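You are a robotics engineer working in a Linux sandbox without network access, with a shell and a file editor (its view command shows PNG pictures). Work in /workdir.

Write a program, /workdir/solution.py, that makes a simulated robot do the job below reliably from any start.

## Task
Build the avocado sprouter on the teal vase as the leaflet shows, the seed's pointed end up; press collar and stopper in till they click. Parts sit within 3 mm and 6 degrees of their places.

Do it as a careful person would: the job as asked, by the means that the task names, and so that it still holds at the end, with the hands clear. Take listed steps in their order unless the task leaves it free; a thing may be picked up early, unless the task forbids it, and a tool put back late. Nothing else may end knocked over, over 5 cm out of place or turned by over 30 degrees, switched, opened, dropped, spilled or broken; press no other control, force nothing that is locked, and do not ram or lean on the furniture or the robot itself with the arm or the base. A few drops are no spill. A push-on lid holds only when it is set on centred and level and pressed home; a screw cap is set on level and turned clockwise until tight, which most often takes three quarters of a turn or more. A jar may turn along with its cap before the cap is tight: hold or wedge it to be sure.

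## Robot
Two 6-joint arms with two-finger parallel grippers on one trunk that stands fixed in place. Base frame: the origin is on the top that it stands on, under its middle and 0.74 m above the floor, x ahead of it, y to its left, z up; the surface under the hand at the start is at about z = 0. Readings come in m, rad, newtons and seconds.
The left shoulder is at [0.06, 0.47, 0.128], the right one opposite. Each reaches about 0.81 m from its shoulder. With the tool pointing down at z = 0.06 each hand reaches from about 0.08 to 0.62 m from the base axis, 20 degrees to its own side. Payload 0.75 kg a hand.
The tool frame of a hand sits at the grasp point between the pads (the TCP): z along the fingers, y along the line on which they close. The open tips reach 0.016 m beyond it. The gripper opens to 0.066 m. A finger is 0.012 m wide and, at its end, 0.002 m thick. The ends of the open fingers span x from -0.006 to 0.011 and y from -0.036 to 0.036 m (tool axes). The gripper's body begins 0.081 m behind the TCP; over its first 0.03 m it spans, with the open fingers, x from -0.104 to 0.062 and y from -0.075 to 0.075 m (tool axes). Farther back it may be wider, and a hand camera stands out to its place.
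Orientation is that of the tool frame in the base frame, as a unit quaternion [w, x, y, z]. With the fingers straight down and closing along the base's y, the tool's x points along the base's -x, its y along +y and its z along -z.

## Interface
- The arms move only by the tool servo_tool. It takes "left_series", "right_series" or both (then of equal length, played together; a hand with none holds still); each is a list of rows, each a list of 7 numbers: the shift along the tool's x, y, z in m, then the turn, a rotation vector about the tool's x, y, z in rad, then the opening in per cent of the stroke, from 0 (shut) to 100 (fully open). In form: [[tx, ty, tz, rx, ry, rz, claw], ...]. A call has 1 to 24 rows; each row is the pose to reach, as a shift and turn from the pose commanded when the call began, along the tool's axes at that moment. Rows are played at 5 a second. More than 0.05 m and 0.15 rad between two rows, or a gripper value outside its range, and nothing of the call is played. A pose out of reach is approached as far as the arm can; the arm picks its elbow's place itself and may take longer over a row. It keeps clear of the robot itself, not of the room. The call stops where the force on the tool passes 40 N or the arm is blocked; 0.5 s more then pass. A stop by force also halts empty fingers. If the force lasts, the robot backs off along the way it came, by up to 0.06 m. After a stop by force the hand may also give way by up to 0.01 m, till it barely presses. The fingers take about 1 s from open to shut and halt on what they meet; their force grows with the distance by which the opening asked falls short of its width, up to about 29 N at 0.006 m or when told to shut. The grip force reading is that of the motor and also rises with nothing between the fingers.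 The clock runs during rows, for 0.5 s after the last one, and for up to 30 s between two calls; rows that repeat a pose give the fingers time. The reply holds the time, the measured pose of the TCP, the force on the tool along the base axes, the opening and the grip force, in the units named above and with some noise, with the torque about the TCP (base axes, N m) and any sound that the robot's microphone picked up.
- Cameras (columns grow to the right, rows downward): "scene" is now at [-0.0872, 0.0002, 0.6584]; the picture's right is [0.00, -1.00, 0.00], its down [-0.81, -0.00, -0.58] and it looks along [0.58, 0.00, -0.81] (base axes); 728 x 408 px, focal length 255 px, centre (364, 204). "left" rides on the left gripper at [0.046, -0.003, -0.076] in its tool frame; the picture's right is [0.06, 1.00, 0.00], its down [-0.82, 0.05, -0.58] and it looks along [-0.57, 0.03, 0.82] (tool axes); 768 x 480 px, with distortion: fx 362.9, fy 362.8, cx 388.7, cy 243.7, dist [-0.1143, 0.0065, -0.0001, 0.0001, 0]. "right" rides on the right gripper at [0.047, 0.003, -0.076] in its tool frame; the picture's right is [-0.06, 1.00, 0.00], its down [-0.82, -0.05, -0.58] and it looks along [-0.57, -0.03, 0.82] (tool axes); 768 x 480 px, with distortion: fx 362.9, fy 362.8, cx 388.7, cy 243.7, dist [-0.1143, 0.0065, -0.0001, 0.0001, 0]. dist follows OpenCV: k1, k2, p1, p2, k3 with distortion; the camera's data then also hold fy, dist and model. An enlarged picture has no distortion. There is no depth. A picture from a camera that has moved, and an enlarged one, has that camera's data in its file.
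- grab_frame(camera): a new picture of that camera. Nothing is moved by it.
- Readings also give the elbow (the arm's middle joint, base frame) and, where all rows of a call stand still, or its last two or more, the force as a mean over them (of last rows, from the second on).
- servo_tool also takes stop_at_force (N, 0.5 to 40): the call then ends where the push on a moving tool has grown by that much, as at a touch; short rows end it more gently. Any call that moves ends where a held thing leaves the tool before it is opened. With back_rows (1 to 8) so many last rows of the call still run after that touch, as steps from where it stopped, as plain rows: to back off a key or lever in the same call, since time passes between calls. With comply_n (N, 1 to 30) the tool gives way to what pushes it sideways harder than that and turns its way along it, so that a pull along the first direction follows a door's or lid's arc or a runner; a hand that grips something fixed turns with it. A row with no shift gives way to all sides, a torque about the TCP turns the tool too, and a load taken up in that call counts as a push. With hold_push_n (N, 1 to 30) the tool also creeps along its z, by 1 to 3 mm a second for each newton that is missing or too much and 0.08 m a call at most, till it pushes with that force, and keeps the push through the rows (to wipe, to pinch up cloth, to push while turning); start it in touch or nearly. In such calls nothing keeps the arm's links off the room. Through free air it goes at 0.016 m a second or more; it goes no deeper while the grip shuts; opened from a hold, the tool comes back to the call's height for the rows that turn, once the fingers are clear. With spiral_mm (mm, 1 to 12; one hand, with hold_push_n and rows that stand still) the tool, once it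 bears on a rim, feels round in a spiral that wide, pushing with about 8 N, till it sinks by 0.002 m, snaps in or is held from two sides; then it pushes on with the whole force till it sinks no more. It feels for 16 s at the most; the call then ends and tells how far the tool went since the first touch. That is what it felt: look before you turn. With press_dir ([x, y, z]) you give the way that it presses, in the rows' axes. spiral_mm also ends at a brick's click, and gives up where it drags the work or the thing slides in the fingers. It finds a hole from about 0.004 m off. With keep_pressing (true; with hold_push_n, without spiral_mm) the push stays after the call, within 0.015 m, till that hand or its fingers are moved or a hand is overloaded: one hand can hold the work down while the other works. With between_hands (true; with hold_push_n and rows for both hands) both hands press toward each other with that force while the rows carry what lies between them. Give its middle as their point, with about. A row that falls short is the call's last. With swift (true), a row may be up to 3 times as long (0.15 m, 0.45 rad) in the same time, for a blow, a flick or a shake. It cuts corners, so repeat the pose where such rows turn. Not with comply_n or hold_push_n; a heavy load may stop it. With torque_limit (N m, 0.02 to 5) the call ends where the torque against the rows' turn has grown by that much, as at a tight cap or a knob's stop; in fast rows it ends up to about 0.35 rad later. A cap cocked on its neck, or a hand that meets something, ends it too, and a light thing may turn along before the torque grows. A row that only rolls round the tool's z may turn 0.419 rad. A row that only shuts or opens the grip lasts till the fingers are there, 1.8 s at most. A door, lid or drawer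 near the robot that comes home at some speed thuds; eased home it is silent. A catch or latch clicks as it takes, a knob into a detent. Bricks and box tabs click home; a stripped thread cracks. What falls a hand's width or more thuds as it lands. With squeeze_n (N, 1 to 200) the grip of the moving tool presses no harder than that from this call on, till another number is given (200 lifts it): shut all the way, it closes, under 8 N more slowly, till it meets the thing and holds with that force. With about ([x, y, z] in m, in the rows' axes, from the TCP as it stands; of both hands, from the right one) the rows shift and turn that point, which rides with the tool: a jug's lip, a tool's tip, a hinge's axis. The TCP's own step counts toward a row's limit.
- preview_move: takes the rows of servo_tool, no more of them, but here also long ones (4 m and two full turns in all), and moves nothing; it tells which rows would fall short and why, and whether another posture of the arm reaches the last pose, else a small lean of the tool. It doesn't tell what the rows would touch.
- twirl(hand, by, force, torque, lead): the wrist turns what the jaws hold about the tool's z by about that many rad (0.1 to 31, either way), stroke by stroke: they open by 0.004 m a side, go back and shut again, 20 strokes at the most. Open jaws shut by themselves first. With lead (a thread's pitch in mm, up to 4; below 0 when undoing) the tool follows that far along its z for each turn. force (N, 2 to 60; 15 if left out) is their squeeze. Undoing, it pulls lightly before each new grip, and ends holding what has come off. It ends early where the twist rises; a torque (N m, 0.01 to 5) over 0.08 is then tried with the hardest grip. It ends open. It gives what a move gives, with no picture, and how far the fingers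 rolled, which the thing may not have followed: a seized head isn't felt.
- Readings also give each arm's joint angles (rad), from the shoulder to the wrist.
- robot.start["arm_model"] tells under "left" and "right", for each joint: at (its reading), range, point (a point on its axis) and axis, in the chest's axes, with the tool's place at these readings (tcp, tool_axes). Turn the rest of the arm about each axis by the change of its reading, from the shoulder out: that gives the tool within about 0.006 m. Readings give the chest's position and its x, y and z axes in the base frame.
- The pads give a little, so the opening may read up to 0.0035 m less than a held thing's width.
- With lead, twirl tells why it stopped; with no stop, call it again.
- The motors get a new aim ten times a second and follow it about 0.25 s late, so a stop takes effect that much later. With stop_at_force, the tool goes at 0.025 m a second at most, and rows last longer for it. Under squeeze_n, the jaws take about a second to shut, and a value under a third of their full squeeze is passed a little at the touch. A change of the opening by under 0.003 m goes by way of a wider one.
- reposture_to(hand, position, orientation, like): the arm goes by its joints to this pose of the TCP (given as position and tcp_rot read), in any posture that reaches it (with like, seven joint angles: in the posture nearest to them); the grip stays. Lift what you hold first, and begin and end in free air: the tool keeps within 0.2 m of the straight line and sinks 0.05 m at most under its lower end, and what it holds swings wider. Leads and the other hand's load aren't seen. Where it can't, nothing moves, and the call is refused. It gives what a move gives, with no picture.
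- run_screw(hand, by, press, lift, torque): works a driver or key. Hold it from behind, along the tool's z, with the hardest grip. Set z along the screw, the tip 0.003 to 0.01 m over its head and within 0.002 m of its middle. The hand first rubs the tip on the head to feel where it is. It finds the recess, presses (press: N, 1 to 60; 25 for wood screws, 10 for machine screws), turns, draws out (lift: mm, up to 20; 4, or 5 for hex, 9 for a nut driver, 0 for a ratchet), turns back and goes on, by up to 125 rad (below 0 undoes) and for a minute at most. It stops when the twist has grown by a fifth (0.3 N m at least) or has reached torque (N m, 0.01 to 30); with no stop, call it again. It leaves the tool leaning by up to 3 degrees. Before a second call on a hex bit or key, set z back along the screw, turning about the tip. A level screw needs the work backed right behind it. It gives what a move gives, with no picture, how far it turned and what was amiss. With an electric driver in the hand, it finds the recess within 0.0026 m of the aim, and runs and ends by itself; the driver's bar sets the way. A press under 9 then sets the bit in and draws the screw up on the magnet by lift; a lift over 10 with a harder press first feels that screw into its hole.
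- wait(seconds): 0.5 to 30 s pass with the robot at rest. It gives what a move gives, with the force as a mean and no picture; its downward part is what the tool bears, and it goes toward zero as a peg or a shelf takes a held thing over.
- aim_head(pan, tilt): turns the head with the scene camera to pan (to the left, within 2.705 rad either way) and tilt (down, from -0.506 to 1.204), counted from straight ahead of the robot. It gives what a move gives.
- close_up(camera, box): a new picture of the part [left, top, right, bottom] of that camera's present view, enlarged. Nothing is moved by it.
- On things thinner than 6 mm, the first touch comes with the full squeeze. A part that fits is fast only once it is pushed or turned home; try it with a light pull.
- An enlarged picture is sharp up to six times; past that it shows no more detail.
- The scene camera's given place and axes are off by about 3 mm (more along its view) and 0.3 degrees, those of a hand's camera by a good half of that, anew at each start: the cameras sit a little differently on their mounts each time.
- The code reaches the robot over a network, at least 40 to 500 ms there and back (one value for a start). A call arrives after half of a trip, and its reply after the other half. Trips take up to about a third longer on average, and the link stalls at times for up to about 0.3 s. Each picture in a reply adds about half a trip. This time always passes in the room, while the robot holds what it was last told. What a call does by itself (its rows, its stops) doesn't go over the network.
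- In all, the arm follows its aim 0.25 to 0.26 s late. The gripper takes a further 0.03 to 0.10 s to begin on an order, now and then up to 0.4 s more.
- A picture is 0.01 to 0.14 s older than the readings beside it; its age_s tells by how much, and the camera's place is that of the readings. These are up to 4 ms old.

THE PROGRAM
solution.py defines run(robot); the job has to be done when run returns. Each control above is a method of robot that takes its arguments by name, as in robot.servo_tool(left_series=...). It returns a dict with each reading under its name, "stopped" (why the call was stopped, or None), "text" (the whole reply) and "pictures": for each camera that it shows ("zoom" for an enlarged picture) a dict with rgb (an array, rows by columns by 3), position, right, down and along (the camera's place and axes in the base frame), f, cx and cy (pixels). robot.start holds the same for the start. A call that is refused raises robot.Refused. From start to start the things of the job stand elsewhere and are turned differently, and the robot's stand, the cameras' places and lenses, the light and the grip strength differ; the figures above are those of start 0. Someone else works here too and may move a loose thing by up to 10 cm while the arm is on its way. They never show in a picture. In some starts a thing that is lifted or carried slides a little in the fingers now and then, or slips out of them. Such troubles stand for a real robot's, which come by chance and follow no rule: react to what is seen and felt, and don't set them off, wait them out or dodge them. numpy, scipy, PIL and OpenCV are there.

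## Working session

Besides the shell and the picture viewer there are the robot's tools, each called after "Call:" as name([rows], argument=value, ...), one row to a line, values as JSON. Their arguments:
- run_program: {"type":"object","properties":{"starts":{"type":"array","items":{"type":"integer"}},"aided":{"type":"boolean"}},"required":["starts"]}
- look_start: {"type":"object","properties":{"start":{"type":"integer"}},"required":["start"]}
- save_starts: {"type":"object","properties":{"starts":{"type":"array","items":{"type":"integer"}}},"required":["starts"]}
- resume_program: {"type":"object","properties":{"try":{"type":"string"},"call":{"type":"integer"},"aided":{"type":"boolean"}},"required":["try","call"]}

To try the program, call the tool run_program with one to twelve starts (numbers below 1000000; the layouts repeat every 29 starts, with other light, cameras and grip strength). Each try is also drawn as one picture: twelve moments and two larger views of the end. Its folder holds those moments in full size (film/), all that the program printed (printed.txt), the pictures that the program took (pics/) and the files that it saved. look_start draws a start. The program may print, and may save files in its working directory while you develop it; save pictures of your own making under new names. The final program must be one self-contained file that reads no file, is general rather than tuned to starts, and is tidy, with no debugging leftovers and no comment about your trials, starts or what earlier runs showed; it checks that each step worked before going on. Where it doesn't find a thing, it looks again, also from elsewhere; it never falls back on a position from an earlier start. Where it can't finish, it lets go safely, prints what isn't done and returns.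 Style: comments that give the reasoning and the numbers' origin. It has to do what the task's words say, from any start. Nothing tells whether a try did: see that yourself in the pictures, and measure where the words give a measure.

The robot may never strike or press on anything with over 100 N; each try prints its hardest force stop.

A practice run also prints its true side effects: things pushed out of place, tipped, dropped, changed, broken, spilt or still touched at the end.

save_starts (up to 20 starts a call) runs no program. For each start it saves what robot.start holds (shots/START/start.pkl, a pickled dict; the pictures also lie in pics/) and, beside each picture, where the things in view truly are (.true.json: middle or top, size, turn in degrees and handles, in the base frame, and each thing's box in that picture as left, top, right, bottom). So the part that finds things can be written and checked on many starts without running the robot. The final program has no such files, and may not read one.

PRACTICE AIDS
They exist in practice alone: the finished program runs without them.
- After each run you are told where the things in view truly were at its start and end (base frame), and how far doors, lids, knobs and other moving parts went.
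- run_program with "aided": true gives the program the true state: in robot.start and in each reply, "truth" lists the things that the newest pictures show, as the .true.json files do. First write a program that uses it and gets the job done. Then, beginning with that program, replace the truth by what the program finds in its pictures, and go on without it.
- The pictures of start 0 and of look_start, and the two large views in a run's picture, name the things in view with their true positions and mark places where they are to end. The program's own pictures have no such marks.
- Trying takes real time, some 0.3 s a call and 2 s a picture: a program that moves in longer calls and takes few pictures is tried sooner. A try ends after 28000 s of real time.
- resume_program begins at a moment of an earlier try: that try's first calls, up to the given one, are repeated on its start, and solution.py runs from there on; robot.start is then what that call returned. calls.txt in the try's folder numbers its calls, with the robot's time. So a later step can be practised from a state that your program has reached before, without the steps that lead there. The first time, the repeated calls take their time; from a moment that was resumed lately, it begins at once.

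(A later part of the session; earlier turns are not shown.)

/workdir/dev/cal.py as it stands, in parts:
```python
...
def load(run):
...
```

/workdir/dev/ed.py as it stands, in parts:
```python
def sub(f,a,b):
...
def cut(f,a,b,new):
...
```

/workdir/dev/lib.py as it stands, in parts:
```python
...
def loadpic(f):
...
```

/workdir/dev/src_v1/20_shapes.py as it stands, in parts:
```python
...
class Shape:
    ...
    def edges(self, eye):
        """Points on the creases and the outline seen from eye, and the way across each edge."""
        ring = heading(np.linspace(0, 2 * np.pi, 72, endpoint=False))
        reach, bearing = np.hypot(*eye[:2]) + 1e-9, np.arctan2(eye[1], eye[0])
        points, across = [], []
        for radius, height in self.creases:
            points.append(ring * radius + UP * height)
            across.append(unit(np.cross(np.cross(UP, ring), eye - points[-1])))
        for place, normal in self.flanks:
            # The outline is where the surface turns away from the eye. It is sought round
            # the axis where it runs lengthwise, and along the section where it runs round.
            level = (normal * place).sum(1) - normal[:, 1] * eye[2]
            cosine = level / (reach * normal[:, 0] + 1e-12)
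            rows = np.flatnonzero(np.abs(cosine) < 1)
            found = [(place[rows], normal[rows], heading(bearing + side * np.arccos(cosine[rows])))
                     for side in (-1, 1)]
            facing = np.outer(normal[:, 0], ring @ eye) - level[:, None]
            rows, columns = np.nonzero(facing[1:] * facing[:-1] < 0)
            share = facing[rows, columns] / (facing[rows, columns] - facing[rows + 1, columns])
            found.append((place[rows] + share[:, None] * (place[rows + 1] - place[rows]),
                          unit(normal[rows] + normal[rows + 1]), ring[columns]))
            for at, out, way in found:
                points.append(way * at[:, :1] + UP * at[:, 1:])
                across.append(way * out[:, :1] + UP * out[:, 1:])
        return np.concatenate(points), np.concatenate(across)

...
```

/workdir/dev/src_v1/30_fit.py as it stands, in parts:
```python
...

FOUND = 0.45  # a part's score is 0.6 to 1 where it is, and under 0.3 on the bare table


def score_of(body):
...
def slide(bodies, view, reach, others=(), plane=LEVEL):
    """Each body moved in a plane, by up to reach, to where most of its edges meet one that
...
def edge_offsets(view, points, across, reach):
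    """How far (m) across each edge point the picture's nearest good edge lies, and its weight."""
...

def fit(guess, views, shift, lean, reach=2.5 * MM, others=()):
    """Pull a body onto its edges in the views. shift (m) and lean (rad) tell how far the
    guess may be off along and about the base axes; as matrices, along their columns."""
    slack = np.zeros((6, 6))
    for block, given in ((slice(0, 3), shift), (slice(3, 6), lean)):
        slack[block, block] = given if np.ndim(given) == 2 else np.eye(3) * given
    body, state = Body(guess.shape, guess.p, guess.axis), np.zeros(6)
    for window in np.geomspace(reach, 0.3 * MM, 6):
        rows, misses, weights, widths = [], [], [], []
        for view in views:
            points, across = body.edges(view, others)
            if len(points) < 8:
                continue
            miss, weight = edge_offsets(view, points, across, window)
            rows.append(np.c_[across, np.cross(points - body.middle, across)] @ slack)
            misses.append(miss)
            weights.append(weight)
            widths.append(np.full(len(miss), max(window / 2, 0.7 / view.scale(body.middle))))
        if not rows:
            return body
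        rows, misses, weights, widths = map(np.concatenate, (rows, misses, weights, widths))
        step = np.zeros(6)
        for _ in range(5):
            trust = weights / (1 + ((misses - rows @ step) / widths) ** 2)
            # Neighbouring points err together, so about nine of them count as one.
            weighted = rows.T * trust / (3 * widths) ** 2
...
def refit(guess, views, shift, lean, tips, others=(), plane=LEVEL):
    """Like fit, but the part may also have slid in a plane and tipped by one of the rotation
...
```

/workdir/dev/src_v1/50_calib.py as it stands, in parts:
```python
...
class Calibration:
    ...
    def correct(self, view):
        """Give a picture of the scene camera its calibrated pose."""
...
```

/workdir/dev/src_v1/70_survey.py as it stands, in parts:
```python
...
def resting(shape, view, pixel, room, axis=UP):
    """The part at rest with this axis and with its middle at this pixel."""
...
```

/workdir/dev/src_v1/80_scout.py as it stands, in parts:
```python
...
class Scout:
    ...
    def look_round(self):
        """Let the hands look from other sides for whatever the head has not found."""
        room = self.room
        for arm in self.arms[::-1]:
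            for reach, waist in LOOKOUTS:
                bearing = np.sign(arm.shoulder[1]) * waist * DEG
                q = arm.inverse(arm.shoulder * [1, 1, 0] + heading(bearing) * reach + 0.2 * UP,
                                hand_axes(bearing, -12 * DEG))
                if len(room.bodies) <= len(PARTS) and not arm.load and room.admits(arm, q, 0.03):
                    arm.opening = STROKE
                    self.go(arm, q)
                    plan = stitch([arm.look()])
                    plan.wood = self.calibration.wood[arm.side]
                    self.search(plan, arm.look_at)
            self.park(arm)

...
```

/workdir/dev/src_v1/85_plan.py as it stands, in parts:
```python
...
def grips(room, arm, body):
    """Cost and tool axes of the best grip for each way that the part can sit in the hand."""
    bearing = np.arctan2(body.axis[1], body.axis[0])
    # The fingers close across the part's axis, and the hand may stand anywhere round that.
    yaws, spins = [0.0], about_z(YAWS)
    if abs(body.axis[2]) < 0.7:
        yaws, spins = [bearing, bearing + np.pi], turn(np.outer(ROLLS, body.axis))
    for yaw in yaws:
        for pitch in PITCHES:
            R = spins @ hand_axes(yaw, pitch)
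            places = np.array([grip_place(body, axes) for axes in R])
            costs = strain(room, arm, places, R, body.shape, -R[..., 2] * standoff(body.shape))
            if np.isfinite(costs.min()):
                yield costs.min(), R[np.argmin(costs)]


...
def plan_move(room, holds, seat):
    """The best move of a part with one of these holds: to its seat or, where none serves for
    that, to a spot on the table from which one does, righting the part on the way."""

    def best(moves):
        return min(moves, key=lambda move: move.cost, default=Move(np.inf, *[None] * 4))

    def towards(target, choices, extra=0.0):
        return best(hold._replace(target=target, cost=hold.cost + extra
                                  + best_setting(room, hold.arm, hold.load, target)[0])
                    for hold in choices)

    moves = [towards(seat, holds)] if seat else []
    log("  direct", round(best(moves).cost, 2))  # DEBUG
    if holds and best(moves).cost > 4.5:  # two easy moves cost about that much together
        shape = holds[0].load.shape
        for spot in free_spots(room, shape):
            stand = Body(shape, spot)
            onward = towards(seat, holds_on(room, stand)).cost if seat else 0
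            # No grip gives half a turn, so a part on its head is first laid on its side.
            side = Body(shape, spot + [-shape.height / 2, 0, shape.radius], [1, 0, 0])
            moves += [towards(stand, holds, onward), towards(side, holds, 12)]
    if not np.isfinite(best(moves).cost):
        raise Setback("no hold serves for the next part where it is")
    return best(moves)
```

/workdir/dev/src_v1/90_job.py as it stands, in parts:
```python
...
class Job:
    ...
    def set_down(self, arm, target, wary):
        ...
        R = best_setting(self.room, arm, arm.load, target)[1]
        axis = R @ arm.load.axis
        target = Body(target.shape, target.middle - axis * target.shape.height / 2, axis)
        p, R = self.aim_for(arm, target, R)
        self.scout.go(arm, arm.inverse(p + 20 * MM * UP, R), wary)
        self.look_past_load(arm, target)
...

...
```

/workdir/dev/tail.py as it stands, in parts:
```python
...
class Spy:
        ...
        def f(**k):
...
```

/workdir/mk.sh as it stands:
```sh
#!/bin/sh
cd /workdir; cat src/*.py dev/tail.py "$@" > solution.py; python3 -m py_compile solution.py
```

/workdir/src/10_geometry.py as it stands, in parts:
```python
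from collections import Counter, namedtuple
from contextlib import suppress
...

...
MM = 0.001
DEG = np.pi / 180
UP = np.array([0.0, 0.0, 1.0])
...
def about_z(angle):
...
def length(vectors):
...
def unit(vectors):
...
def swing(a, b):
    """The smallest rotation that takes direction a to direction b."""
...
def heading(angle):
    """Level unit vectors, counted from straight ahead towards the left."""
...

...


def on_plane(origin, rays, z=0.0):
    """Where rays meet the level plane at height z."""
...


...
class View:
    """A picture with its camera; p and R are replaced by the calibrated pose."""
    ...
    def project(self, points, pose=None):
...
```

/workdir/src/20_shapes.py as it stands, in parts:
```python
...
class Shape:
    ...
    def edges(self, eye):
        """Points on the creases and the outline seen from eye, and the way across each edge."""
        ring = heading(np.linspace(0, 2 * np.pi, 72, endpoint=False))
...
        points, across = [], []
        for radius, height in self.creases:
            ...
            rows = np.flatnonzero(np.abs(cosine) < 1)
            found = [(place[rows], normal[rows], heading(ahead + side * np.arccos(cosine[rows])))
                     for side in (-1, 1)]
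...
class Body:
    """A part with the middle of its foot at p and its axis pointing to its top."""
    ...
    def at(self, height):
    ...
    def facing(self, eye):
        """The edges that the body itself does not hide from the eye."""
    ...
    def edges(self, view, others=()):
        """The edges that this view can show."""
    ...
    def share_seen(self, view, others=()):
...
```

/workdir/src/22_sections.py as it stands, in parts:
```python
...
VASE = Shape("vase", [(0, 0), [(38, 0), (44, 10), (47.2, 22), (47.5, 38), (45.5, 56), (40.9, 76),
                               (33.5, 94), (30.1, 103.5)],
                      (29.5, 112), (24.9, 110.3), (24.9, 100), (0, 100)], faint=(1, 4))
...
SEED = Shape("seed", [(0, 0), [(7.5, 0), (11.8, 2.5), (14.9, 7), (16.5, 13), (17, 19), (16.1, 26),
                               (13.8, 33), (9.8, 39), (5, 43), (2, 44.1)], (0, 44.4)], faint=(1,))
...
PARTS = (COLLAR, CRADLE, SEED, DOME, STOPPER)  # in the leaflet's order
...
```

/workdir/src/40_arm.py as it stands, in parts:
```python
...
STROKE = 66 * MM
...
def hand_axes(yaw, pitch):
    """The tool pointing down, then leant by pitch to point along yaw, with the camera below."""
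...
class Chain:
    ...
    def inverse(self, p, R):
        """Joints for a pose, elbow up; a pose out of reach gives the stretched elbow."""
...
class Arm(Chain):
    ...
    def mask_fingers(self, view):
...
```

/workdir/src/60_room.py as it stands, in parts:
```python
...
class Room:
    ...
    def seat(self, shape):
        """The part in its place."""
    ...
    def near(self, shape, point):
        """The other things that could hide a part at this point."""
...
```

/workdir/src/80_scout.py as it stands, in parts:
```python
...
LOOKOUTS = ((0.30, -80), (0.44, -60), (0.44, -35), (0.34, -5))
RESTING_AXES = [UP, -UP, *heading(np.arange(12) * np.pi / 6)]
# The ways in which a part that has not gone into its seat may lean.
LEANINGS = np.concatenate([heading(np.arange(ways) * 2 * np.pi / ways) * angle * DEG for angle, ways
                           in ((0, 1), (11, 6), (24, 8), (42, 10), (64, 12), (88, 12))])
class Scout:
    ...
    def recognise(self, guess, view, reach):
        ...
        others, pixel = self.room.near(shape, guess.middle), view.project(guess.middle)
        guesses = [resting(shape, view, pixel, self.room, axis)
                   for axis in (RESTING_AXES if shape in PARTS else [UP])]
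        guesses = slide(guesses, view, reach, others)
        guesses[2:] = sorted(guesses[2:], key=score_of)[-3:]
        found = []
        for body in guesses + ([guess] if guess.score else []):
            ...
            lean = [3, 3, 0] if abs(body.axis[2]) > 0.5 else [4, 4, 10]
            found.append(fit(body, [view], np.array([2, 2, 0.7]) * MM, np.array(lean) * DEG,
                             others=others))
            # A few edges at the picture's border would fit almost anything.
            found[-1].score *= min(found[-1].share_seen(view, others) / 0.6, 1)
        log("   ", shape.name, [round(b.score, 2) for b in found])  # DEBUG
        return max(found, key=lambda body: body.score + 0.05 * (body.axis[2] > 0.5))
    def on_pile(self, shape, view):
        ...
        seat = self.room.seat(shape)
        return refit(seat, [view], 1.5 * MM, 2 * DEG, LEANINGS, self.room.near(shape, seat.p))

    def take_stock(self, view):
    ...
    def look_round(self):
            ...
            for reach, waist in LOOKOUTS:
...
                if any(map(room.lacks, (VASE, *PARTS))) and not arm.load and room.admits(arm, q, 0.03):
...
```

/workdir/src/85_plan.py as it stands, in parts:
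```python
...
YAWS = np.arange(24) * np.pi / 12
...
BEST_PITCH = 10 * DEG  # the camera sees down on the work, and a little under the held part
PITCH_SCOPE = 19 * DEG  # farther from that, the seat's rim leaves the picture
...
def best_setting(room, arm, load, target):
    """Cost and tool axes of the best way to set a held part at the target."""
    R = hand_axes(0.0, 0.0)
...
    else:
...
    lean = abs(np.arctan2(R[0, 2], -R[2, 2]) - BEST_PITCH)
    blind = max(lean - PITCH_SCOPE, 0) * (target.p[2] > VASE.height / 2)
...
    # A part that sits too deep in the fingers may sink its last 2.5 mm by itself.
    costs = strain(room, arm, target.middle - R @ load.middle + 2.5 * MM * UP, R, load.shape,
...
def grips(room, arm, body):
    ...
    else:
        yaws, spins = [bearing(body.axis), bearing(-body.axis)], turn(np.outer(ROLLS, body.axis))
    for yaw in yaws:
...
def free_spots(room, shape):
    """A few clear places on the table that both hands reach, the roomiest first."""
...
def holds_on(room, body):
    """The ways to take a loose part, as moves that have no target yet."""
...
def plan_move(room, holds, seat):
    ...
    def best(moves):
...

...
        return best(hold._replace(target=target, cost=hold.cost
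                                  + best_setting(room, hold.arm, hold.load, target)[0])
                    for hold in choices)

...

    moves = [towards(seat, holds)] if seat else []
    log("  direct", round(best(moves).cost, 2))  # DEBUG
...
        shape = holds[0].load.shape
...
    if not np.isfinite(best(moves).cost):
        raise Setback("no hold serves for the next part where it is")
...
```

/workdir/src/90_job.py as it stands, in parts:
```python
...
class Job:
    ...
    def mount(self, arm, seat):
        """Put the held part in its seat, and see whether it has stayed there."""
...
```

```bash
cd /workdir && cat > /tmp/e2.py <<'EOF'
exec(open('/workdir/dev/ed.py').read())
cut('85_plan.py','''    if holds and best(moves).cost > 4.5:''','''    if not np.isfinite(best(moves).cost):''','''    if holds and best(moves).cost > 2.5:  # two easy moves cost about that much together
        shape = holds[0].load.shape
        stands = [Body(shape, spot) for spot in free_spots(room, shape)]
        moves += [by_way_of(stand, seat, 1) for stand in stands]
        # No grip gives half a turn, and few give a quarter. So a part on its head, or one
        # that lies badly, is first laid down such that the next move can stand it up.
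        for stand, axis in product(stands, heading(np.arange(6) * np.pi / 3)):
            if best(moves).cost > 12:
                side = Body(shape, stand.at(shape.radius) - axis * shape.height / 2, axis)
                moves.append(by_way_of(side, stand, 5))
''')
sub('85_plan.py','''    moves = [towards(seat, holds)] if seat else []
''','''    def by_way_of(stop, target, extra):
        move = towards(stop, holds)
        if target and np.isfinite(move.cost):
            extra += towards(target, holds_on(room, stop)).cost
        return move._replace(cost=move.cost + extra)

    moves = [towards(seat, holds)] if seat else []
''')
sub('85_plan.py','''    def towards(target, choices, extra=0.0):
        return best(hold._replace(target=target, cost=hold.cost + extra
''','''    def towards(target, choices):
        return best(hold._replace(target=target, cost=hold.cost
''')
cut('85_plan.py','''    R = hand_axes(0.0, 0.0)
    R = swing(''','''    # A part that sits too deep''','''    R = hand_axes(0.0, 0.0)
    if target.axis[2] > 0.5:
        R, spins = swing(R @ load.axis, target.axis) @ R, about_z(YAWS)
    else:
        level = unit(R @ load.axis * [1, 1, 0])
        R, spins = swing(R @ load.axis, level) @ R, about_z([bearing(target.axis) - bearing(level)])
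    lean = abs(np.arctan2(R[0, 2], -R[2, 2]) - BEST_PITCH)
    blind = max(lean - PITCH_SCOPE, 0) * (target.p[2] > VASE.height / 2)
    R = spins @ R
''')
sub('85_plan.py','''    bearing = np.arctan2(body.axis[1], body.axis[0])
''','')
sub('85_plan.py','''[bearing, bearing + np.pi]''','''[bearing(body.axis), bearing(-body.axis)]''')
sub('10_geometry.py','''def on_plane(''','''def bearing(vector):
    return np.arctan2(vector[1], vector[0])


def on_plane(''')
sub('10_geometry.py','from contextlib import suppress','from contextlib import suppress\nfrom itertools import product')
sub('20_shapes.py','''        reach, bearing = np.hypot(*eye[:2]) + 1e-9, np.arctan2(eye[1], eye[0])
''','''        reach, ahead = np.hypot(*eye[:2]) + 1e-9, bearing(eye)
''')
sub('20_shapes.py','heading(bearing + side','heading(ahead + side')
sub('80_scout.py','''                bearing = np.sign(arm.shoulder[1]) * waist * DEG
                q = arm.inverse(arm.shoulder * [1, 1, 0] + heading(bearing) * reach + 0.2 * UP,
                                hand_axes(bearing, -12 * DEG))''','''                yaw = np.sign(arm.shoulder[1]) * waist * DEG
                q = arm.inverse(arm.shoulder * [1, 1, 0] + heading(yaw) * reach + 0.2 * UP,
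                                hand_axes(yaw, -12 * DEG))''')
sub('90_job.py','''        axis = R @ arm.load.axis
        target = Body(target.shape, target.middle - axis * target.shape.height / 2, axis)
''','')
s=open('/workdir/dev/pl.py').read()
s=s.replace("""            if not tg.axis[2]:
                ax=best_setting(room,m.arm,m.load,tg)[1]@m.load.axis; tg=Body(sh,tg.middle-ax*sh.height/2,ax)
""","")
open('/workdir/dev/pl.py','w').write(s)
EOF
python3 /tmp/e2.py && ./mk.sh && timeout 550 python3 dev/pl.py 0 0 6 6 19 2>&1 | cut -c1-300
```

```text
0 col l 0.6 p10 e1.45 w0.91 | cra r 1.1 p25 e0.99 w0.56 | see r 1.4 p25 e0.96 w0.85 | dom>tbl r 1.7 p3 e1.68 w0.89 | dom l 0.3 p18 e1.47 w0.83 | sto>tbl r 4.4 p55 e1.55 w1.40 | sto l 0.7 p18 e1.33 w0.86 15s
0 col l 0.6 p10 e1.45 w0.91 | cra r 1.1 p25 e0.99 w0.56 | see r 1.4 p25 e0.96 w0.85 | dom>tbl r 1.7 p3 e1.68 w0.89 | dom l 0.3 p18 e1.47 w0.83 | sto>tbl r 5.7 p55 e1.59 w0.38 | sto l 0.7 p18 e1.33 w0.86 13s
6 col r 0.8 p18 e1.11 w0.58 | cra l 0.7 p18 e1.00 w0.99 | see r 0.9 p18 e1.04 w0.51 | dom l 0.3 p10 e1.49 w0.92 | sto>side r 10.0 p3 e1.48 w0.76 | sto>tbl r 5.2 p63 e1.55 w1.04 | sto l 0.7 p18 e1.37 w0.86 9s
6 col r 0.8 p18 e1.11 w0.58 | cra l 0.7 p18 e1.00 w0.99 | see r 0.9 p18 e1.04 w0.51 | dom l 0.3 p10 e1.49 w0.92 | sto>tbl r 3.8 p48 e1.63 w1.46 | sto l 0.7 p18 e1.37 w0.86 10s
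19 col r 0.7 p10 e1.04 w0.81 | cra r 0.8 p10 e1.00 w0.63 | see r 0.8 p18 e1.18 w0.54 | dom l 0.3 p10 e1.53 w0.94 | sto>side r 11.1 p48 e2.24 w0.68 | sto>tbl r 5.0 p63 e1.47 w1.50 | sto l 0.7 p18 e1.38 w0.85 13s
```

Call:
run_program(starts=[58,62], aided=true)

```text
start 58: the program ran to its end; ended at 524 s after 249 calls; force stops 0; side effects: none; picture: runs/037_start58/film.png
truly, at the start (base frame, m): sprouting vase middle [0.332, 0.074, 0.056], turned 119.0 degrees; seed cradle middle [0.438, -0.219, 0.01], turned 23.0 degrees; avocado seed middle [0.149, -0.231, 0.022], turned 28.0 degrees; glass dome middle [0.244, -0.322, 0.042], turned -26.0 degrees; cork collar middle [0.215, 0.005, 0.011], turned 158.0 degrees; vent stopper middle [0.2, -0.082, 0.013], turned -94.0 degrees; sprouter parts tray middle [0.322, -0.17, 0.007], turned -90.0 degrees; sprouter leaflet middle [0.592, -0.034, 0.133], turned -86.0 degrees
truly, at the end (base frame, m): sprouting vase middle [0.332, 0.074, 0.056], turned 119.0 degrees; seed cradle middle [0.332, 0.073, 0.126], turned 83.0 degrees; avocado seed middle [0.133, -0.15, 0.022], turned 28.0 degrees; glass dome middle [0.244, -0.322, 0.042], turned -26.0 degrees; cork collar middle [0.332, 0.074, 0.115], turned 173.0 degrees; vent stopper middle [0.2, -0.082, 0.013], turned -94.0 degrees
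[43] collar left 0.65 pitch 10 [0.332 0.072 0.104]
[72] press
[81]    heard snap stopped None
[85] cradle right 1.08 pitch 25 [0.333 0.071 0.118]
[119] seed left 10.96 pitch 55 [ 0.149 -0.019  0.017]
[124] Setback: the seed is no longer where it was
[136] seed left 3.03 pitch 38 [0.14 0.08 0.  ]
[142]   NOT SEATED seed
[144] seed left 3.66 pitch -48 [ 0.12 -0.06  0.  ]
[150]   NOT SEATED seed
[153] seed left 1.27 pitch 34 [0.332 0.071 0.122]
[159] Setback: the seed is not on the vase
[170] seed left 3.03 pitch 38 [0.14 0.08 0.  ]
[176] Setback: the seed is not on the vase
[187] seed left 3.73 pitch 38 [0.14 0.08 0.  ]
[193]   NOT SEATED seed
[195] seed left 3.64 pitch -48 [ 0.12 -0.06  0.  ]
[201]   NOT SEATED seed
[204] seed left 1.28 pitch -40 [0.332 0.071 0.122]
[211]   NOT SEATED seed
[213] seed left 1.3 pitch -17 [0.332 0.071 0.123]
[216]   NOT SEATED seed
[217] seed left 0.84 pitch 4 [0.333 0.072 0.122]
[221]   NOT SEATED seed
[223] seed left 1.23 pitch -16 [0.332 0.07  0.123]
[226]   NOT SEATED seed
[235] Setback: the fingers did not close on the seed
[245] seed left 3.72 pitch 38 [0.14 0.08 0.  ]
[248]   NOT SEATED seed
Not done: the seed is not in its place; the dome is not in its place; the stopper is not in its place; last setback: the fingers did not close on the seed

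start 62: the program ran to its end; ended at 717 s after 373 calls; force stops 0; side effects: none; picture: runs/037_start62/film.png
truly, at the start (base frame, m): sprouting vase middle [0.312, 0.149, 0.056], turned 12.0 degrees; seed cradle middle [0.13, -0.237, 0.01], turned -45.0 degrees; avocado seed middle [0.424, 0.025, 0.022], turned 170.0 degrees; glass dome middle [0.319, -0.335, 0.042], turned 80.0 degrees; cork collar middle [0.381, -0.195, 0.016], turned -136.0 degrees; vent stopper middle [0.396, -0.277, 0.017], turned -151.0 degrees; sprouter parts tray middle [0.322, -0.17, 0.007], turned -90.0 degrees; sprouter leaflet middle [0.608, -0.065, 0.133], turned -86.0 degrees
truly, at the end (base frame, m): sprouting vase middle [0.312, 0.149, 0.056], turned 11.0 degrees; seed cradle middle [0.313, 0.149, 0.126], turned 2.0 degrees; avocado seed middle [0.314, 0.148, 0.145], turned 170.0 degrees; glass dome middle [0.313, 0.149, 0.167], turned 155.0 degrees; cork collar middle [0.312, 0.149, 0.115], turned -62.0 degrees; vent stopper middle [0.313, 0.149, 0.211], turned -62.0 degrees
[43] collar right 2.04 pitch 9 [0.16 0.   0.  ]
[71] collar left 0.65 pitch 10 [0.303 0.147 0.104]
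[104] press
[112]    heard snap stopped None
[116] cradle right 2.08 pitch 3 [0.16 0.   0.  ]
[121] Setback: the cradle is no longer where it was
[135] cradle right 2.44 pitch -13 [ 0.14 -0.08  0.  ]
[166] cradle left 0.64 pitch 16 [0.303 0.147 0.117]
[205] seed left 0.65 pitch 18 [0.307 0.147 0.123]
[239] dome right 1.6 pitch 10 [0.16 0.   0.  ]
[263] dome left 0.27 pitch 10 [0.307 0.148 0.125]
[291]    heard pop stopped None
[292]    heard snap stopped None
[298] stopper right 2.12 pitch 2 [ 0.14 -0.08  0.  ]
[325] stopper left 0.7 pitch 17 [0.307 0.148 0.2  ]
[358] press
[369]    heard snap stopped None
The sprouter is built.
```

```bash
cd /workdir/runs/037_start58 && grep -v "nudge\|lower\|route" log.txt | sed -n '1,30p;75,150p' | cut -c1-190; ls dbg* | tr '\n' ' '
```

```text
tray 0.077
  spot vase 0.67
    vase [0.73]
  found vase [-0.  0.  1.] | true [0.332, 0.074, 0.056] tilt 0 mine [333.8  73.1  56.2] 0.3
      refit 0.31 0.49
  perched? collar 0.49
  spot cradle 0.8
    cradle [0.89, 0.49, 0.37, 0.31, 0.49]
  found cradle [-0.  0.  1.] | true [0.438, -0.219, 0.01] tilt 0 mine [ 441.9 -222.2    9.5] 0.2
  spot stopper 0.72
    stopper [0.38, 0.28, 0.35, 0.62, 0.97]
  found stopper [-1.    0.07 -0.01] | true [0.2, -0.082, 0.013] tilt 90 mine [202.3 -84.4  13.1] 90.4
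  spot seed 0.75
    seed [0.87, 0.94, 0.38, 0.64, 0.38]
  found seed [ 0.   -0.01 -1.  ] | true [0.149, -0.231, 0.022] tilt 0 mine [ 148.2 -231.1   22.2] 179.5
  spot dome 0.84
    dome [0.71, 0.26, 0.16, 0.28, 0.23]
  found dome [ 0. -0.  1.] | true [0.244, -0.322, 0.042] tilt 0 mine [ 246.3 -325.5   41.7] 0.1
  spot collar 0.39
    collar [0.89, 0.4, 0.25, 0.27, 0.38]
  found collar [-0.01  0.    1.  ] | true [0.215, 0.005, 0.011] tilt 0 mine [216.8   3.3  10.9] 0.5
fingers left [1.2 1.1 0.8] 0.8583233952522278
learn left 0.96 38 moved [ 1.   0.5 -0.3] [-1.22 -0.82 -0.68] rms 0.1 0.1
learn left 0.96 36 moved [-0.6 -1.7 -0.5] [ 0.06 -0.09 -0.07] rms 0.13 0.13
learn left 0.94 40 moved [ 0.6 -1.4 -0.4] [-0.03 -0.04 -0.02] rms 0.17 0.17
learn left 0.92 32 moved [-1.   0.3 -0.3] [-0.06 -0.02 -0.04] rms 0.34 0.34
learn left 0.87 27 moved [ 0.1  0.4 -0.4] [ 0.02 -0.01  0.02] rms 0.23 0.36
fingers right [ 4.6 -1.6 -3.3] 0.9832585453987122
learn right 0.96 31 moved [0.6 0.3 1.6] [-6.29 -1.39 -0.56] rms 0.16 0.37
learn right 0.94 24 moved [-0.4  0.2 -2.9] [-0.58 -0.05 -0.11] rms 0.14 0.37
  confirm dome zoom_on 0.7
  confirm stopper zoom_on 0.84
  direct 1.08
[85] cradle right 1.08 pitch 25 [0.333 0.071 0.118]
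  confirm vase zoom_on 0.85
  confirm cradle look_at 0.75
  confirm seed zoom_on 0.97
  confirm dome zoom_on 0.69
  confirm stopper zoom_on 0.84
learn right 0.9 17 moved [-0.4 -0.1  0. ] [ 0.01 -0.02  0.01] rms 0.22 0.55
    cradle [0.94, 0.33, 0.31, 0.35, 0.3, 0.94]
  standoff [0.5 0.  0.1] [0. 0. 1.] 0.94 | true [0.438, -0.219, 0.01] tilt 0 mine [ 438.7 -222.6    9.6] 0.2
  arrive [-2.8 -1.8 -2. ]
  width 0.0451
      refit 0.91 0.91
  load [ 1.6 -0.6 -0.3] [-0.2  0.   0.1] 0.91 0.0451 | true [0.438, -0.219, 0.027] tilt 1 mine [ 438.9 -222.2   27. ] 0.7
  direct 0.57
      refit 0.91 0.9
  load [ 0.1 -0.  -0. ] [-0.  0.  0.] 0.91 0.0451 | true [0.333, 0.076, 0.156] tilt 1 mine [333.5  73.2 156. ] 1.0
      refit 0.83 0.83
  seat collar [332.2  71.3   0.1] 0.83 [ 0.  0. -0.] 0.82 | true [0.332, 0.074, 0.115] tilt 0 mine [332.3  71.4 114.6] 0.0
      refit 0.91 0.9
  load [ 0.   0.  -0.1] [-0.   0.1  0. ] 0.91 0.0451 | true [0.332, 0.077, 0.143] tilt 0 mine [332.8  73.8 142.7] 0.5
      refit 0.78 0.77
  seat collar [332.1  71.1   0.2] 0.78 [0. 0. 0.] 0.77 | true [0.332, 0.074, 0.115] tilt 0 mine [332.2  71.3 114.7] 0.0
  peck cradle 0.0006 0.0011
      refit 0.76 0.77
  seat collar [332.3  71.1   0.4] 0.76 [-0. -0.  0.] 0.74 | true [0.332, 0.074, 0.115] tilt 0 mine [332.3  71.1 115. ] 0.0
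      refit 0.87 0.87
  set [-0.5  0.6 -0.3] [0. 0.] 0.87 | true [0.331, 0.075, 0.126] tilt 0 mine [331.8  71.8 126.3] 0.0
  confirm vase zoom_on 0.74
  confirm seed zoom_on 0.97
  confirm dome zoom_on 0.69
  confirm stopper zoom_on 0.84
  direct inf
[119] seed left 10.96 pitch 55 [ 0.149 -0.019  0.017]
  confirm seed look_at 0.15
      refit 0.05 0.06
[124] Setback: the seed is no longer where it was
tray 0.072
  spot vase 0.59
    vase [0.79]
    vase [0.54]
  found vase [0.02 0.   1.  ] | true [0.332, 0.074, 0.056] tilt 0 mine [330.8  71.6  55.7] 1.0
      refit 0.86 0.87
      refit 0.25 0.84
  perched? seed 0.84
  spot stopper 0.72
    stopper [0.35, 0.34, 0.38, 0.62, 0.97]
  found stopper [-1.    0.07 -0.01] | true [0.2, -0.082, 0.013] tilt 90 mine [200.8 -84.9  13.1] 90.4
  spot dome 0.84
    dome [0.71, 0.25, 0.18, 0.25, 0.22]
  found dome [-0.  0.  1.] | true [0.244, -0.322, 0.042] tilt 0 mine [ 243.6 -324.9   41.4] 0.1
  confirm dome zoom_on 0.68
  confirm stopper zoom_on 0.89
  direct 13.57
[136] seed left 3.03 pitch 38 [0.14 0.08 0.  ]
  confirm dome zoom_on 0.67
  confirm stopper zoom_on 0.9
learn left 0.87 13 moved [-0.  -0.2  0. ] [-0.01  0.02  0.02] rms 0.5 0.51
      refit 0.73 0.73
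  seat cradle [333.4  69.8  -0.1] 0.73 [-0.1 -0.1  0. ] 0.85 | true [0.331, 0.075, 0.126] tilt 0 mine [333.4  69.6 126.1] 0.0
      refit 0.27 0.5
  set [-6.5  8.  -0.8] [27.2 50.4] 0.5 | true [0.133, -0.15, 0.022] tilt 0 mine [326.9  77.6 144. ] 91.5
[142]   NOT SEATED seed
  standoff [ 5.7  4.8 -0.1] [ 0.47  0.88 -0.03] 0.5 | true [0.133, -0.15, 0.022] tilt 0 mine [326.9  77.6 144. ] 91.5
  confirm seed zoom_on 0.56
  confirm dome zoom_on 0.66
  confirm stopper zoom_on 0.92
  direct 12.87
[144] seed left 3.66 pitch -48 [ 0.12 -0.06  0.  ]
  confirm seed zoom_on 0.52
  confirm dome zoom_on 0.67
  confirm stopper zoom_on 0.91
learn left 0.92 29 moved [ 0.1  0.5 -0.3] [ 0.06 -0.09  0.03] rms 0.28 0.56
      refit 0.73 0.72
dbg_011_find.jpg dbg_012_find.jpg dbg_013_find.jpg dbg_014_find.jpg dbg_015_find.jpg dbg_016_find.jpg dbg_050_standoff.jpg dbg_057_load.jpg dbg_059_load.jpg dbg_059_seat.jpg dbg_062_load.jpg dbg_062_seat.jpg dbg_072_seat.jpg dbg_072_set.jpg dbg_074_seat.jpg dbg_091_standoff.jpg dbg_101_load.jpg dbg_103_load.jpg dbg_103_seat.jpg dbg_107_load.jpg dbg_107_seat.jpg dbg_116_seat.jpg dbg_116_set.jpg dbg_124_gone_look_at.jpg dbg_124_gone_zoom_on.jpg dbg_133_find.jpg dbg_134_find.jpg dbg_135_find.jpg dbg_142_seat.jpg dbg_142_set.jpg dbg_150_seat.jpg dbg_150_set.jpg dbg_159_seat.jpg dbg_159_set.jpg dbg_167_find.jpg dbg_168_find.jpg dbg_169_find.jpg dbg_176_seat.jpg dbg_176_set.jpg dbg_184_find.jpg dbg_185_find.jpg dbg_186_find.jpg dbg_193_seat.jpg dbg_193_set.jpg dbg_201_seat.jpg dbg_201_set.jpg dbg_211_seat.jpg dbg_211_set.jpg dbg_216_seat.jpg dbg_216_set.jpg dbg_221_seat.jpg dbg_221_set.jpg dbg_226_seat.jpg dbg_226_set.jpg dbg_243_find.jpg dbg_244_find.jpg dbg_245_find.jpg dbg_248_seat.jpg dbg_248_set.jpg 
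```

```bash
cd /workdir/runs/037_start62 && grep "peck\|lower\|set \|seat\|^\[\|final" log.txt | cut -c1-170
```

```text
[43] collar right 2.04 pitch 9 [0.16 0.   0.  ]
   lower [-0.  -1.1  4.5] tilt 0.3 push 0.0 0
   lower [-1.6 -1.9 -0. ] tilt 0.3 push 0.0 0
[71] collar left 0.65 pitch 10 [0.303 0.147 0.104]
  seat vase [305.8 148.2  -0.2] 0.72 [ 0.1 -0.  -0. ] 0.77 | true [0.312, 0.149, 0.056] tilt 0 mine [305.9 148.1  55.8] 0.0
  seat vase [305.9 148.1  -0.5] 0.78 [-0.  0. -0.] 0.76 | true [0.312, 0.149, 0.056] tilt 0 mine [305.9 148.   55.5] 0.1
  peck collar 0.0006 0.0011
   lower [-0.2 -0.1  4.4] tilt 2.5 push -3.1 0
   lower [-0.9  0.5 -0.4] tilt 2.5 push 0.8 0
   lower [-0.  -0.   2.2] tilt 2.5 push 0.0 0
   lower [0.2 0.  0.7] tilt 2.4 push 0.0 0
  seat vase [306.3 148.3   0.1] 0.79 [0. 0. 0.] 0.79 | true [0.312, 0.149, 0.056] tilt 0 mine [306.3 148.3  56.1] 0.1
  set [-0.2  0.1  0.8] [0.1 0.1] 0.89 | true [0.312, 0.15, 0.116] tilt 0 mine [306.1 148.3 115.4] 0.2
[104] press
  seat collar [306.  148.1   0.5] 0.88 [-0.  0.  0.] 0.91 | true [0.312, 0.15, 0.116] tilt 0 mine [306.  148.1 115.1] 0.0
   lower [-0.4  0.5  9.3] tilt 0.4 push 0.0 0
   lower [-0.2  0.6  7.3] tilt 0.6 push 0.0 0
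   lower [ 0.2 -0.4  3.7] tilt 1.2 push 0.0 0
[112]    heard snap stopped None
   lower [ 0.2 -0.2  2.4] tilt 1.3 push 2.0 1
[116] cradle right 2.08 pitch 3 [0.16 0.   0.  ]
[121] Setback: the cradle is no longer where it was
[135] cradle right 2.44 pitch -13 [ 0.14 -0.08  0.  ]
   lower [1.1 0.4 9.3] tilt 0.3 push -0.1 1
   lower [-0.2 -1.4  4.2] tilt 0.6 push -1.9 1
   lower [0.3 0.5 3.6] tilt 1.1 push -1.1 1
   lower [0.5 0.8 0.4] tilt 1.6 push 1.6 1
[166] cradle left 0.64 pitch 16 [0.303 0.147 0.117]
  seat collar [305.9 147.9  -0.5] 0.89 [ 0.  0. -0.] 0.89 | true [0.312, 0.149, 0.115] tilt 0 mine [305.9 147.9 114. ] 0.0
  seat collar [306.1 147.8  -0.4] 0.87 [-0. -0. -0.] 0.85 | true [0.312, 0.149, 0.115] tilt 0 mine [306.1 147.7 114.1] 0.0
  peck cradle 0.0006 0.0011
   lower [-0.2  0.1  4.4] tilt 0.7 push -4.5 1
   lower [ 1.9 -2.5  2.5] tilt 0.3 push 3.3 1
   lower [-0.3  0.3 -3.6] tilt 1.2 push -0.1 1
   lower [-0. -0.  1.] tilt 1.2 push -0.1 1
   lower [ 0.2 -0.2 -0.9] tilt 0.9 push 3.4 1
  seat collar [306.5 148.2  -0.1] 0.84 [-0.  0.  0.] 0.83 | true [0.312, 0.149, 0.115] tilt 0 mine [306.5 148.1 114.4] 0.0
  set [ 0.8 -1.  -0.4] [ 0.3 -0.3] 0.91 | true [0.313, 0.149, 0.126] tilt 0 mine [307.3 147.1 125.7] 0.4
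[205] seed left 0.65 pitch 18 [0.307 0.147 0.123]
  seat cradle [307.  147.5  -0.8] 0.82 [ 0.  -0.  -0.1] 0.86 | true [0.313, 0.149, 0.126] tilt 0 mine [307.1 147.4 125.3] 0.1
  seat cradle [306.9 147.7  -0.8] 0.77 [ 0.1 -0.1 -0.1] 0.82 | true [0.313, 0.149, 0.126] tilt 0 mine [307.2 147.4 125.3] 0.1
  peck seed 0.0006 0.0011
   lower [ 1.2  0.4 15.5] tilt 2.0 push -4.1 1
   lower [-0.2  1.2 15.2] tilt 2.0 push -0.2 1
   lower [ 0.4 -1.  11.8] tilt 1.6 push -0.4 1
   lower [-0.2 -1.4  7.2] tilt 1.8 push 0.6 1
   lower [ 0.2 -0.4  2.2] tilt 1.7 push -1.0 1
   lower [ 0.2  0.3 -1.6] tilt 1.9 push 0.3 1
   lower [0.2 0.3 1.4] tilt 1.9 push 0.0 1
   lower [-0.4  0.1 -1.7] tilt 2.2 push 0.0 1
  seat cradle [306.7 148.2  -0. ] 0.64 [ 0.3 -0.5 -0.1] 0.76 | true [0.313, 0.149, 0.126] tilt 0 mine [307.2 147.7 126.1] 0.0
  set [ 0.6 -0.6 -0. ] [ 0.2 -0.3] 0.96 | true [0.314, 0.148, 0.145] tilt 0 mine [307.8 147.1 144.7] 0.3
[239] dome right 1.6 pitch 10 [0.16 0.   0.  ]
   lower [-0.5 -0.5  4.1] tilt 0.2 push -1.0 1
   lower [-1.4 -1.8  0.4] tilt 0.1 push -1.4 1
[263] dome left 0.27 pitch 10 [0.307 0.148 0.125]
  seat cradle [307.1 147.6   0.5] 0.69 [ 0. -0. -0.] 0.77 | true [0.313, 0.149, 0.126] tilt 0 mine [307.2 147.5 126.7] 0.0
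  seat cradle [307.  147.8   0.7] 0.64 [ 0.1 -0.1 -0.1] 0.71 | true [0.313, 0.149, 0.126] tilt 0 mine [307.1 147.5 126.8] 0.0
  peck dome 0.0006 0.0011
   lower [-0.1  0.   4.4] tilt 0.3 push -5.0 1
   lower [ 1.4 -2.   2.8] tilt 0.2 push 4.0 1
[291]    heard pop stopped None
   lower [ 0.3 -0.2 -3. ] tilt 0.5 push -0.1 0
   lower [-0. -0.  3.] tilt 0.5 push -0.1 0
[292]    heard snap stopped None
   lower [-1.3  0.8 -0.2] tilt 0.5 push 6.2 1
  seat cradle [306.7 148.2   0.7] 0.61 [ 0.1 -0.  -0.1] 0.64 | true [0.313, 0.149, 0.126] tilt 0 mine [306.8 148.  126.8] 0.0
  set [ 0.1  0.  -0.8] [ 0.1 -0.1] 0.75 | true [0.313, 0.149, 0.167] tilt 0 mine [306.9 148.1 166.8] 0.1
[298] stopper right 2.12 pitch 2 [ 0.14 -0.08  0.  ]
   lower [-1.1 -1.3  4.6] tilt 0.3 push 0.0 1
   lower [-0.7 -2.7 -0.1] tilt 0.3 push 0.0 1
[325] stopper left 0.7 pitch 17 [0.307 0.148 0.2  ]
  seat dome [306.5 148.4  -0.1] 0.69 [0.  0.1 0. ] 0.67 | true [0.313, 0.149, 0.167] tilt 0 mine [306.7 148.4 167. ] 0.1
  seat dome [306.9 148.1  -0.3] 0.7 [-0.   0.2  0. ] 0.69 | true [0.313, 0.149, 0.167] tilt 0 mine [307.  148.3 166.7] 0.1
  peck stopper 0.0006 0.0011
   lower [ 0.  -0.7  6.2] tilt 1.6 push 0.0 1
   lower [-0.3 -0.9  2.5] tilt 1.6 push -0.9 1
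   lower [ 0.7  0.3 -0. ] tilt 1.7 push -1.5 1
   lower [-0.  -0.   3.4] tilt 1.7 push -1.5 1
   lower [-0.7  0.4  0.1] tilt 1.5 push 0.0 1
  seat dome [307.2 148.2  -0.2] 0.66 [-0.   0.1 -0. ] 0.68 | true [0.313, 0.149, 0.167] tilt 0 mine [307.2 148.4 166.8] 0.0
  set [ 0.5 -0.1  1.1] [-0.1  0.1] 0.94 | true [0.313, 0.149, 0.212] tilt 0 mine [307.7 148.3 211.8] 0.2
[358] press
  seat stopper [306.6 147.8   0.5] 0.67 [0.1 0.  0.1] 0.91 | true [0.313, 0.149, 0.212] tilt 0 mine [307.6 148.  211.5] 0.0
   lower [ 0.2 -0.3  7.8] tilt 0.3 push -5.5 1
   lower [ 0.7 -0.9  8.3] tilt 0.4 push 0.5 1
   lower [ 0.9 -1.1  4.9] tilt 0.4 push 1.5 1
[369]    heard snap stopped None
   lower [ 0.9 -0.8  2.7] tilt 0.4 push 5.2 2
  seat vase [306.4 147.9  -0. ] 0.73 [-0.1  0.4  0. ] 0.65 | true [0.312, 0.149, 0.056] tilt 0 mine [306.3 148.3  56. ] 0.1
final collar [-0.2 -0.3 -0.1] [-0.2 -0.5] 0.87 | true [0.312, 0.149, 0.115] tilt 0 mine [306.2 148.1 114.4] 0.5
final cradle [ 0.2 -0.1  0. ] [-0.4  0.2] 0.64 | true [0.313, 0.149, 0.126] tilt 0 mine [306.7 147.7 126.2] 0.4
final seed [ 0.1 -1.3 -0.1] [0.3 0.4] 0.75 | true [0.314, 0.148, 0.145] tilt 0 mine [306.7 146.6 144.7] 0.5
final dome [ 1.3  0.4 -1.6] [2.2 0.6] 0.78 | true [0.313, 0.149, 0.167] tilt 0 mine [307.9 148.2 165.4] 2.3
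final stopper [ 0.5  0.1 -0.1] [-0.8 -0.3] 0.88 | true [0.313, 0.149, 0.211] tilt 0 mine [307.2 148.  210.8] 0.9
```

```bash
cd /workdir && ls runs/037_start58/pics | sed -n '1,6p;100,110p' | tr '\n' ' '; ls runs/037_start58/state* | tr '\n' ' '; python3 mont.py /tmp/m.jpg 3 0.6 runs/037_start58/dbg_{014_find,133_find,142_set,150_set,211_set,221_set}.jpg
```

```text
000_left.json 000_left.png 000_right.json 000_right.png 000_scene.json 000_scene.png 153_left.png 154_zoom.json 154_zoom.png 157_zoom.json 157_zoom.png 158_zoom.json 158_zoom.png 159_zoom.json 159_zoom.png 160_zoom.json 160_zoom.png runs/037_start58/state_107.pkl runs/037_start58/state_116.pkl runs/037_start58/state_135.pkl runs/037_start58/state_142.pkl runs/037_start58/state_150.pkl runs/037_start58/state_169.pkl runs/037_start58/state_186.pkl runs/037_start58/state_193.pkl runs/037_start58/state_201.pkl runs/037_start58/state_211.pkl runs/037_start58/state_216.pkl runs/037_start58/state_221.pkl runs/037_start58/state_245.pkl runs/037_start58/state_42.pkl runs/037_start58/state_62.pkl runs/037_start58/state_72.pkl runs/037_start58/state_83.pkl 
```

View /tmp/m.jpg

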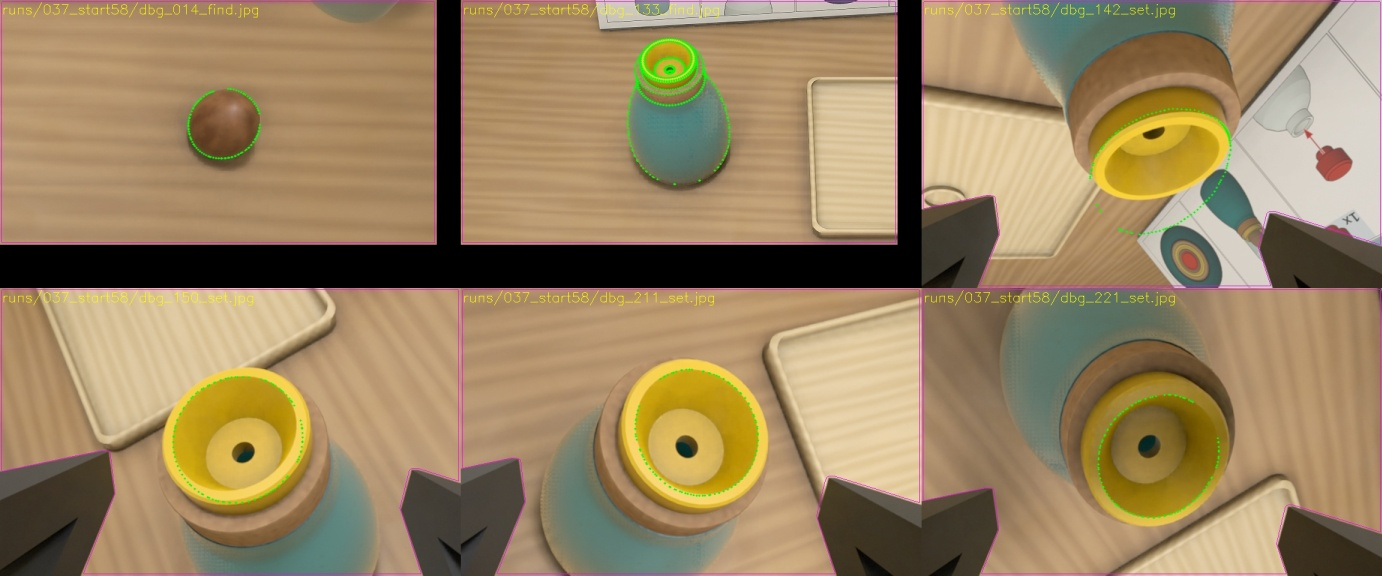

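```bash
cd /workdir && cat > /tmp/e3.py <<'EOF'
exec(open('/workdir/dev/ed.py').read())
s=open('/workdir/src/30_fit.py').read()
s+='''

def vouched(body, view, others):
    """The body with a stricter score, for telling whether it is there at all. An edge that
    another thing explains proves nothing, and a few edges alone would fit almost anything."""
    points, across = body.edges(view, others)
    scale = view.scale(body.middle)
    for other in others:
        theirs = view.project(other.edges(view, [thing for thing in others if thing is not other])[0])
        own = (length(view.project(points)[:, None] - theirs) > 1.5 * MM * scale).all(1)
        points, across = points[own], across[own]
    if len(points) < 8:
        return Body(body.shape, body.p, body.axis)
    miss, weight = edge_offsets(view, points, across, FINEST)
    return Body(body.shape, body.p, body.axis, weight @ (np.abs(miss) < 1.6 * edge_width(FINEST, scale))
                / max(len(points), 0.5 * len(body.facing(view.p)[0])))
'''
open('/workdir/src/30_fit.py','w').write(s)
sub('30_fit.py','''on the bare table
''','''on the bare table
FINEST = 0.3 * MM  # about how true the parts' sections are
''')
sub('30_fit.py','''def fit(guess''','''def edge_width(window, scale):
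    """How far (m) an edge may miss and still count; never much under a pixel."""
    return max(window / 2, 0.7 / scale)


def fit(guess''')
sub('30_fit.py','np.geomspace(reach, 0.3 * MM, 6)','np.geomspace(reach, FINEST, 6)')
sub('30_fit.py','max(window / 2, 0.7 / view.scale(body.middle))','edge_width(window, view.scale(body.middle))')
sub('80_scout.py','''            found.append(fit(body, [view], np.array([2, 2, 0.7]) * MM, np.array(lean) * DEG,
                             others=others))
            # A few edges at the picture's border would fit almost anything.
            found[-1].score *= min(found[-1].share_seen(view, others) / 0.6, 1)
''','''            body = fit(body, [view], np.array([2, 2, 0.7]) * MM, np.array(lean) * DEG, others=others)
            found.append(vouched(body, view, others))
''')
sub('80_scout.py','''        guesses = [resting(shape, view, pixel, self.room, axis)
                   for axis in (RESTING_AXES if shape in PARTS else [UP])]
        guesses = slide(guesses, view, reach, others)
        guesses[2:] = sorted(guesses[2:], key=score_of)[-3:]
''','''        # The seed cannot stand on its point.
        ends = [UP, -UP] if shape in PARTS and shape is not SEED else [UP]
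        sides = heading(np.arange(12) * np.pi / 6) if shape in PARTS else []
        guesses = slide([resting(shape, view, pixel, self.room, axis) for axis in (*ends, *sides)],
                        view, reach, others)
        guesses[len(ends):] = sorted(guesses[len(ends):], key=score_of)[-3:]
''')
sub('80_scout.py','''RESTING_AXES = [UP, -UP, *heading(np.arange(12) * np.pi / 6)]
''','')
sub('80_scout.py','''        return refit(seat, [view], 1.5 * MM, 2 * DEG, LEANINGS, self.room.near(shape, seat.p))
''','''        others = self.room.near(shape, seat.p)
        return vouched(refit(seat, [view], 1.5 * MM, 2 * DEG, LEANINGS, others), view, others)
''')
EOF
python3 /tmp/e3.py && ./mk.sh && cat >> dev/lib.py <<'EOF'
def log(*a,**k): pass
def state(run,c):
    class U(pickle.Unpickler):
        def persistent_load(s,p): return globals()[p[1]] if p[0]=='g' else None if p[0]=='robot' else np.load(f'/workdir/runs/{run}/{p[1]}')
    return U(open(f'/workdir/runs/{run}/state_{c}.pkl','rb')).load()
def states(run): return sorted(int(f.split('_')[-1][:-4]) for f in glob.glob(f'/workdir/runs/{run}/state_*.pkl'))
def viewat(job,run,c):
    v=View(loadpic(glob.glob(f'/workdir/runs/{run}/pics/{c:03d}_*.png')[0]))
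    if v.p[2]>.55: return job.scout.calibration.correct(v)
    best=None
    for a in job.arms:
        R=v.R@a.mount[1].T; q=a.nominal.inverse(v.p-R@a.mount[0],R)
        if json.load(open(glob.glob(f'/workdir/runs/{run}/pics/{c:03d}_*.json')[0])).get('camera')==a.side or a.side in [l for l in open(f'/workdir/runs/{run}/calls.txt') if l.split()[0].strip(':')==str(c)][0]:
            a.read=q; a.width=STROKE; return a.mask_fingers(v)
EOF
sed -n '140,143p' runs/037_start58/calls.txt | cut -c1-150; ls runs/037_start58/pics | grep png | tr '\n' ' '
```

```text
140 281.1 s servo_tool
141 281.2 s grab_frame
142 282.9 s close_up
143 288.7 s servo_tool
000_left.png 000_right.png 000_scene.png 006_scene.png 007_zoom.png 008_zoom.png 009_zoom.png 010_zoom.png 011_zoom.png 012_zoom.png 013_zoom.png 014_zoom.png 016_zoom.png 017_zoom.png 018_zoom.png 019_zoom.png 020_zoom.png 023_left.png 026_left.png 029_left.png 032_left.png 035_left.png 039_zoom.png 042_right.png 045_right.png 048_right.png 051_right.png 054_right.png 058_zoom.png 062_zoom.png 063_left.png 065_left.png 066_zoom.png 075_zoom.png 078_zoom.png 081_zoom.png 093_zoom.png 096_zoom.png 109_zoom.png 111_zoom.png 112_right.png 114_right.png 115_zoom.png 127_zoom.png 129_zoom.png 134_zoom.png 144_zoom.png 148_zoom.png 152_zoom.png 153_left.png 154_zoom.png 157_zoom.png 158_zoom.png 159_zoom.png 160_zoom.png 161_zoom.png 162_zoom.png 163_zoom.png 165_zoom.png 166_zoom.png 167_zoom.png 169_zoom.png 170_left.png 173_left.png 174_zoom.png 176_zoom.png 179_zoom.png 180_left.png 182_left.png 183_zoom.png 185_zoom.png 186_zoom.png 189_zoom.png 190_left.png 192_left.png 193_zoom.png 195_zoom.png 196_zoom.png 197_zoom.png 198_zoom.png 199_zoom.png 200_zoom.png 201_zoom.png 202_zoom.png 203_zoom.png 205_zoom.png 207_zoom.png 208_left.png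 210_left.png 211_zoom.png 214_zoom.png 215_zoom.png 216_zoom.png 217_zoom.png 218_zoom.png 219_zoom.png 220_zoom.png 221_zoom.png 222_zoom.png 223_zoom.png 226_zoom.png 227_left.png 229_left.png 230_zoom.png 232_zoom.png 235_zoom.png 236_left.png 238_left.png 239_zoom.png 241_zoom.png 242_zoom.png 246_zoom.png 247_left.png 249_left.png 250_zoom.png 254_left.png 255_zoom.png 260_left.png 261_zoom.png 266_left.png 267_zoom.png 278_zoom.png 279_zoom.png 280_zoom.png 281_zoom.png 282_zoom.png 283_zoom.png 284_zoom.png 286_zoom.png 287_zoom.png 289_left.png 290_zoom.png 
```

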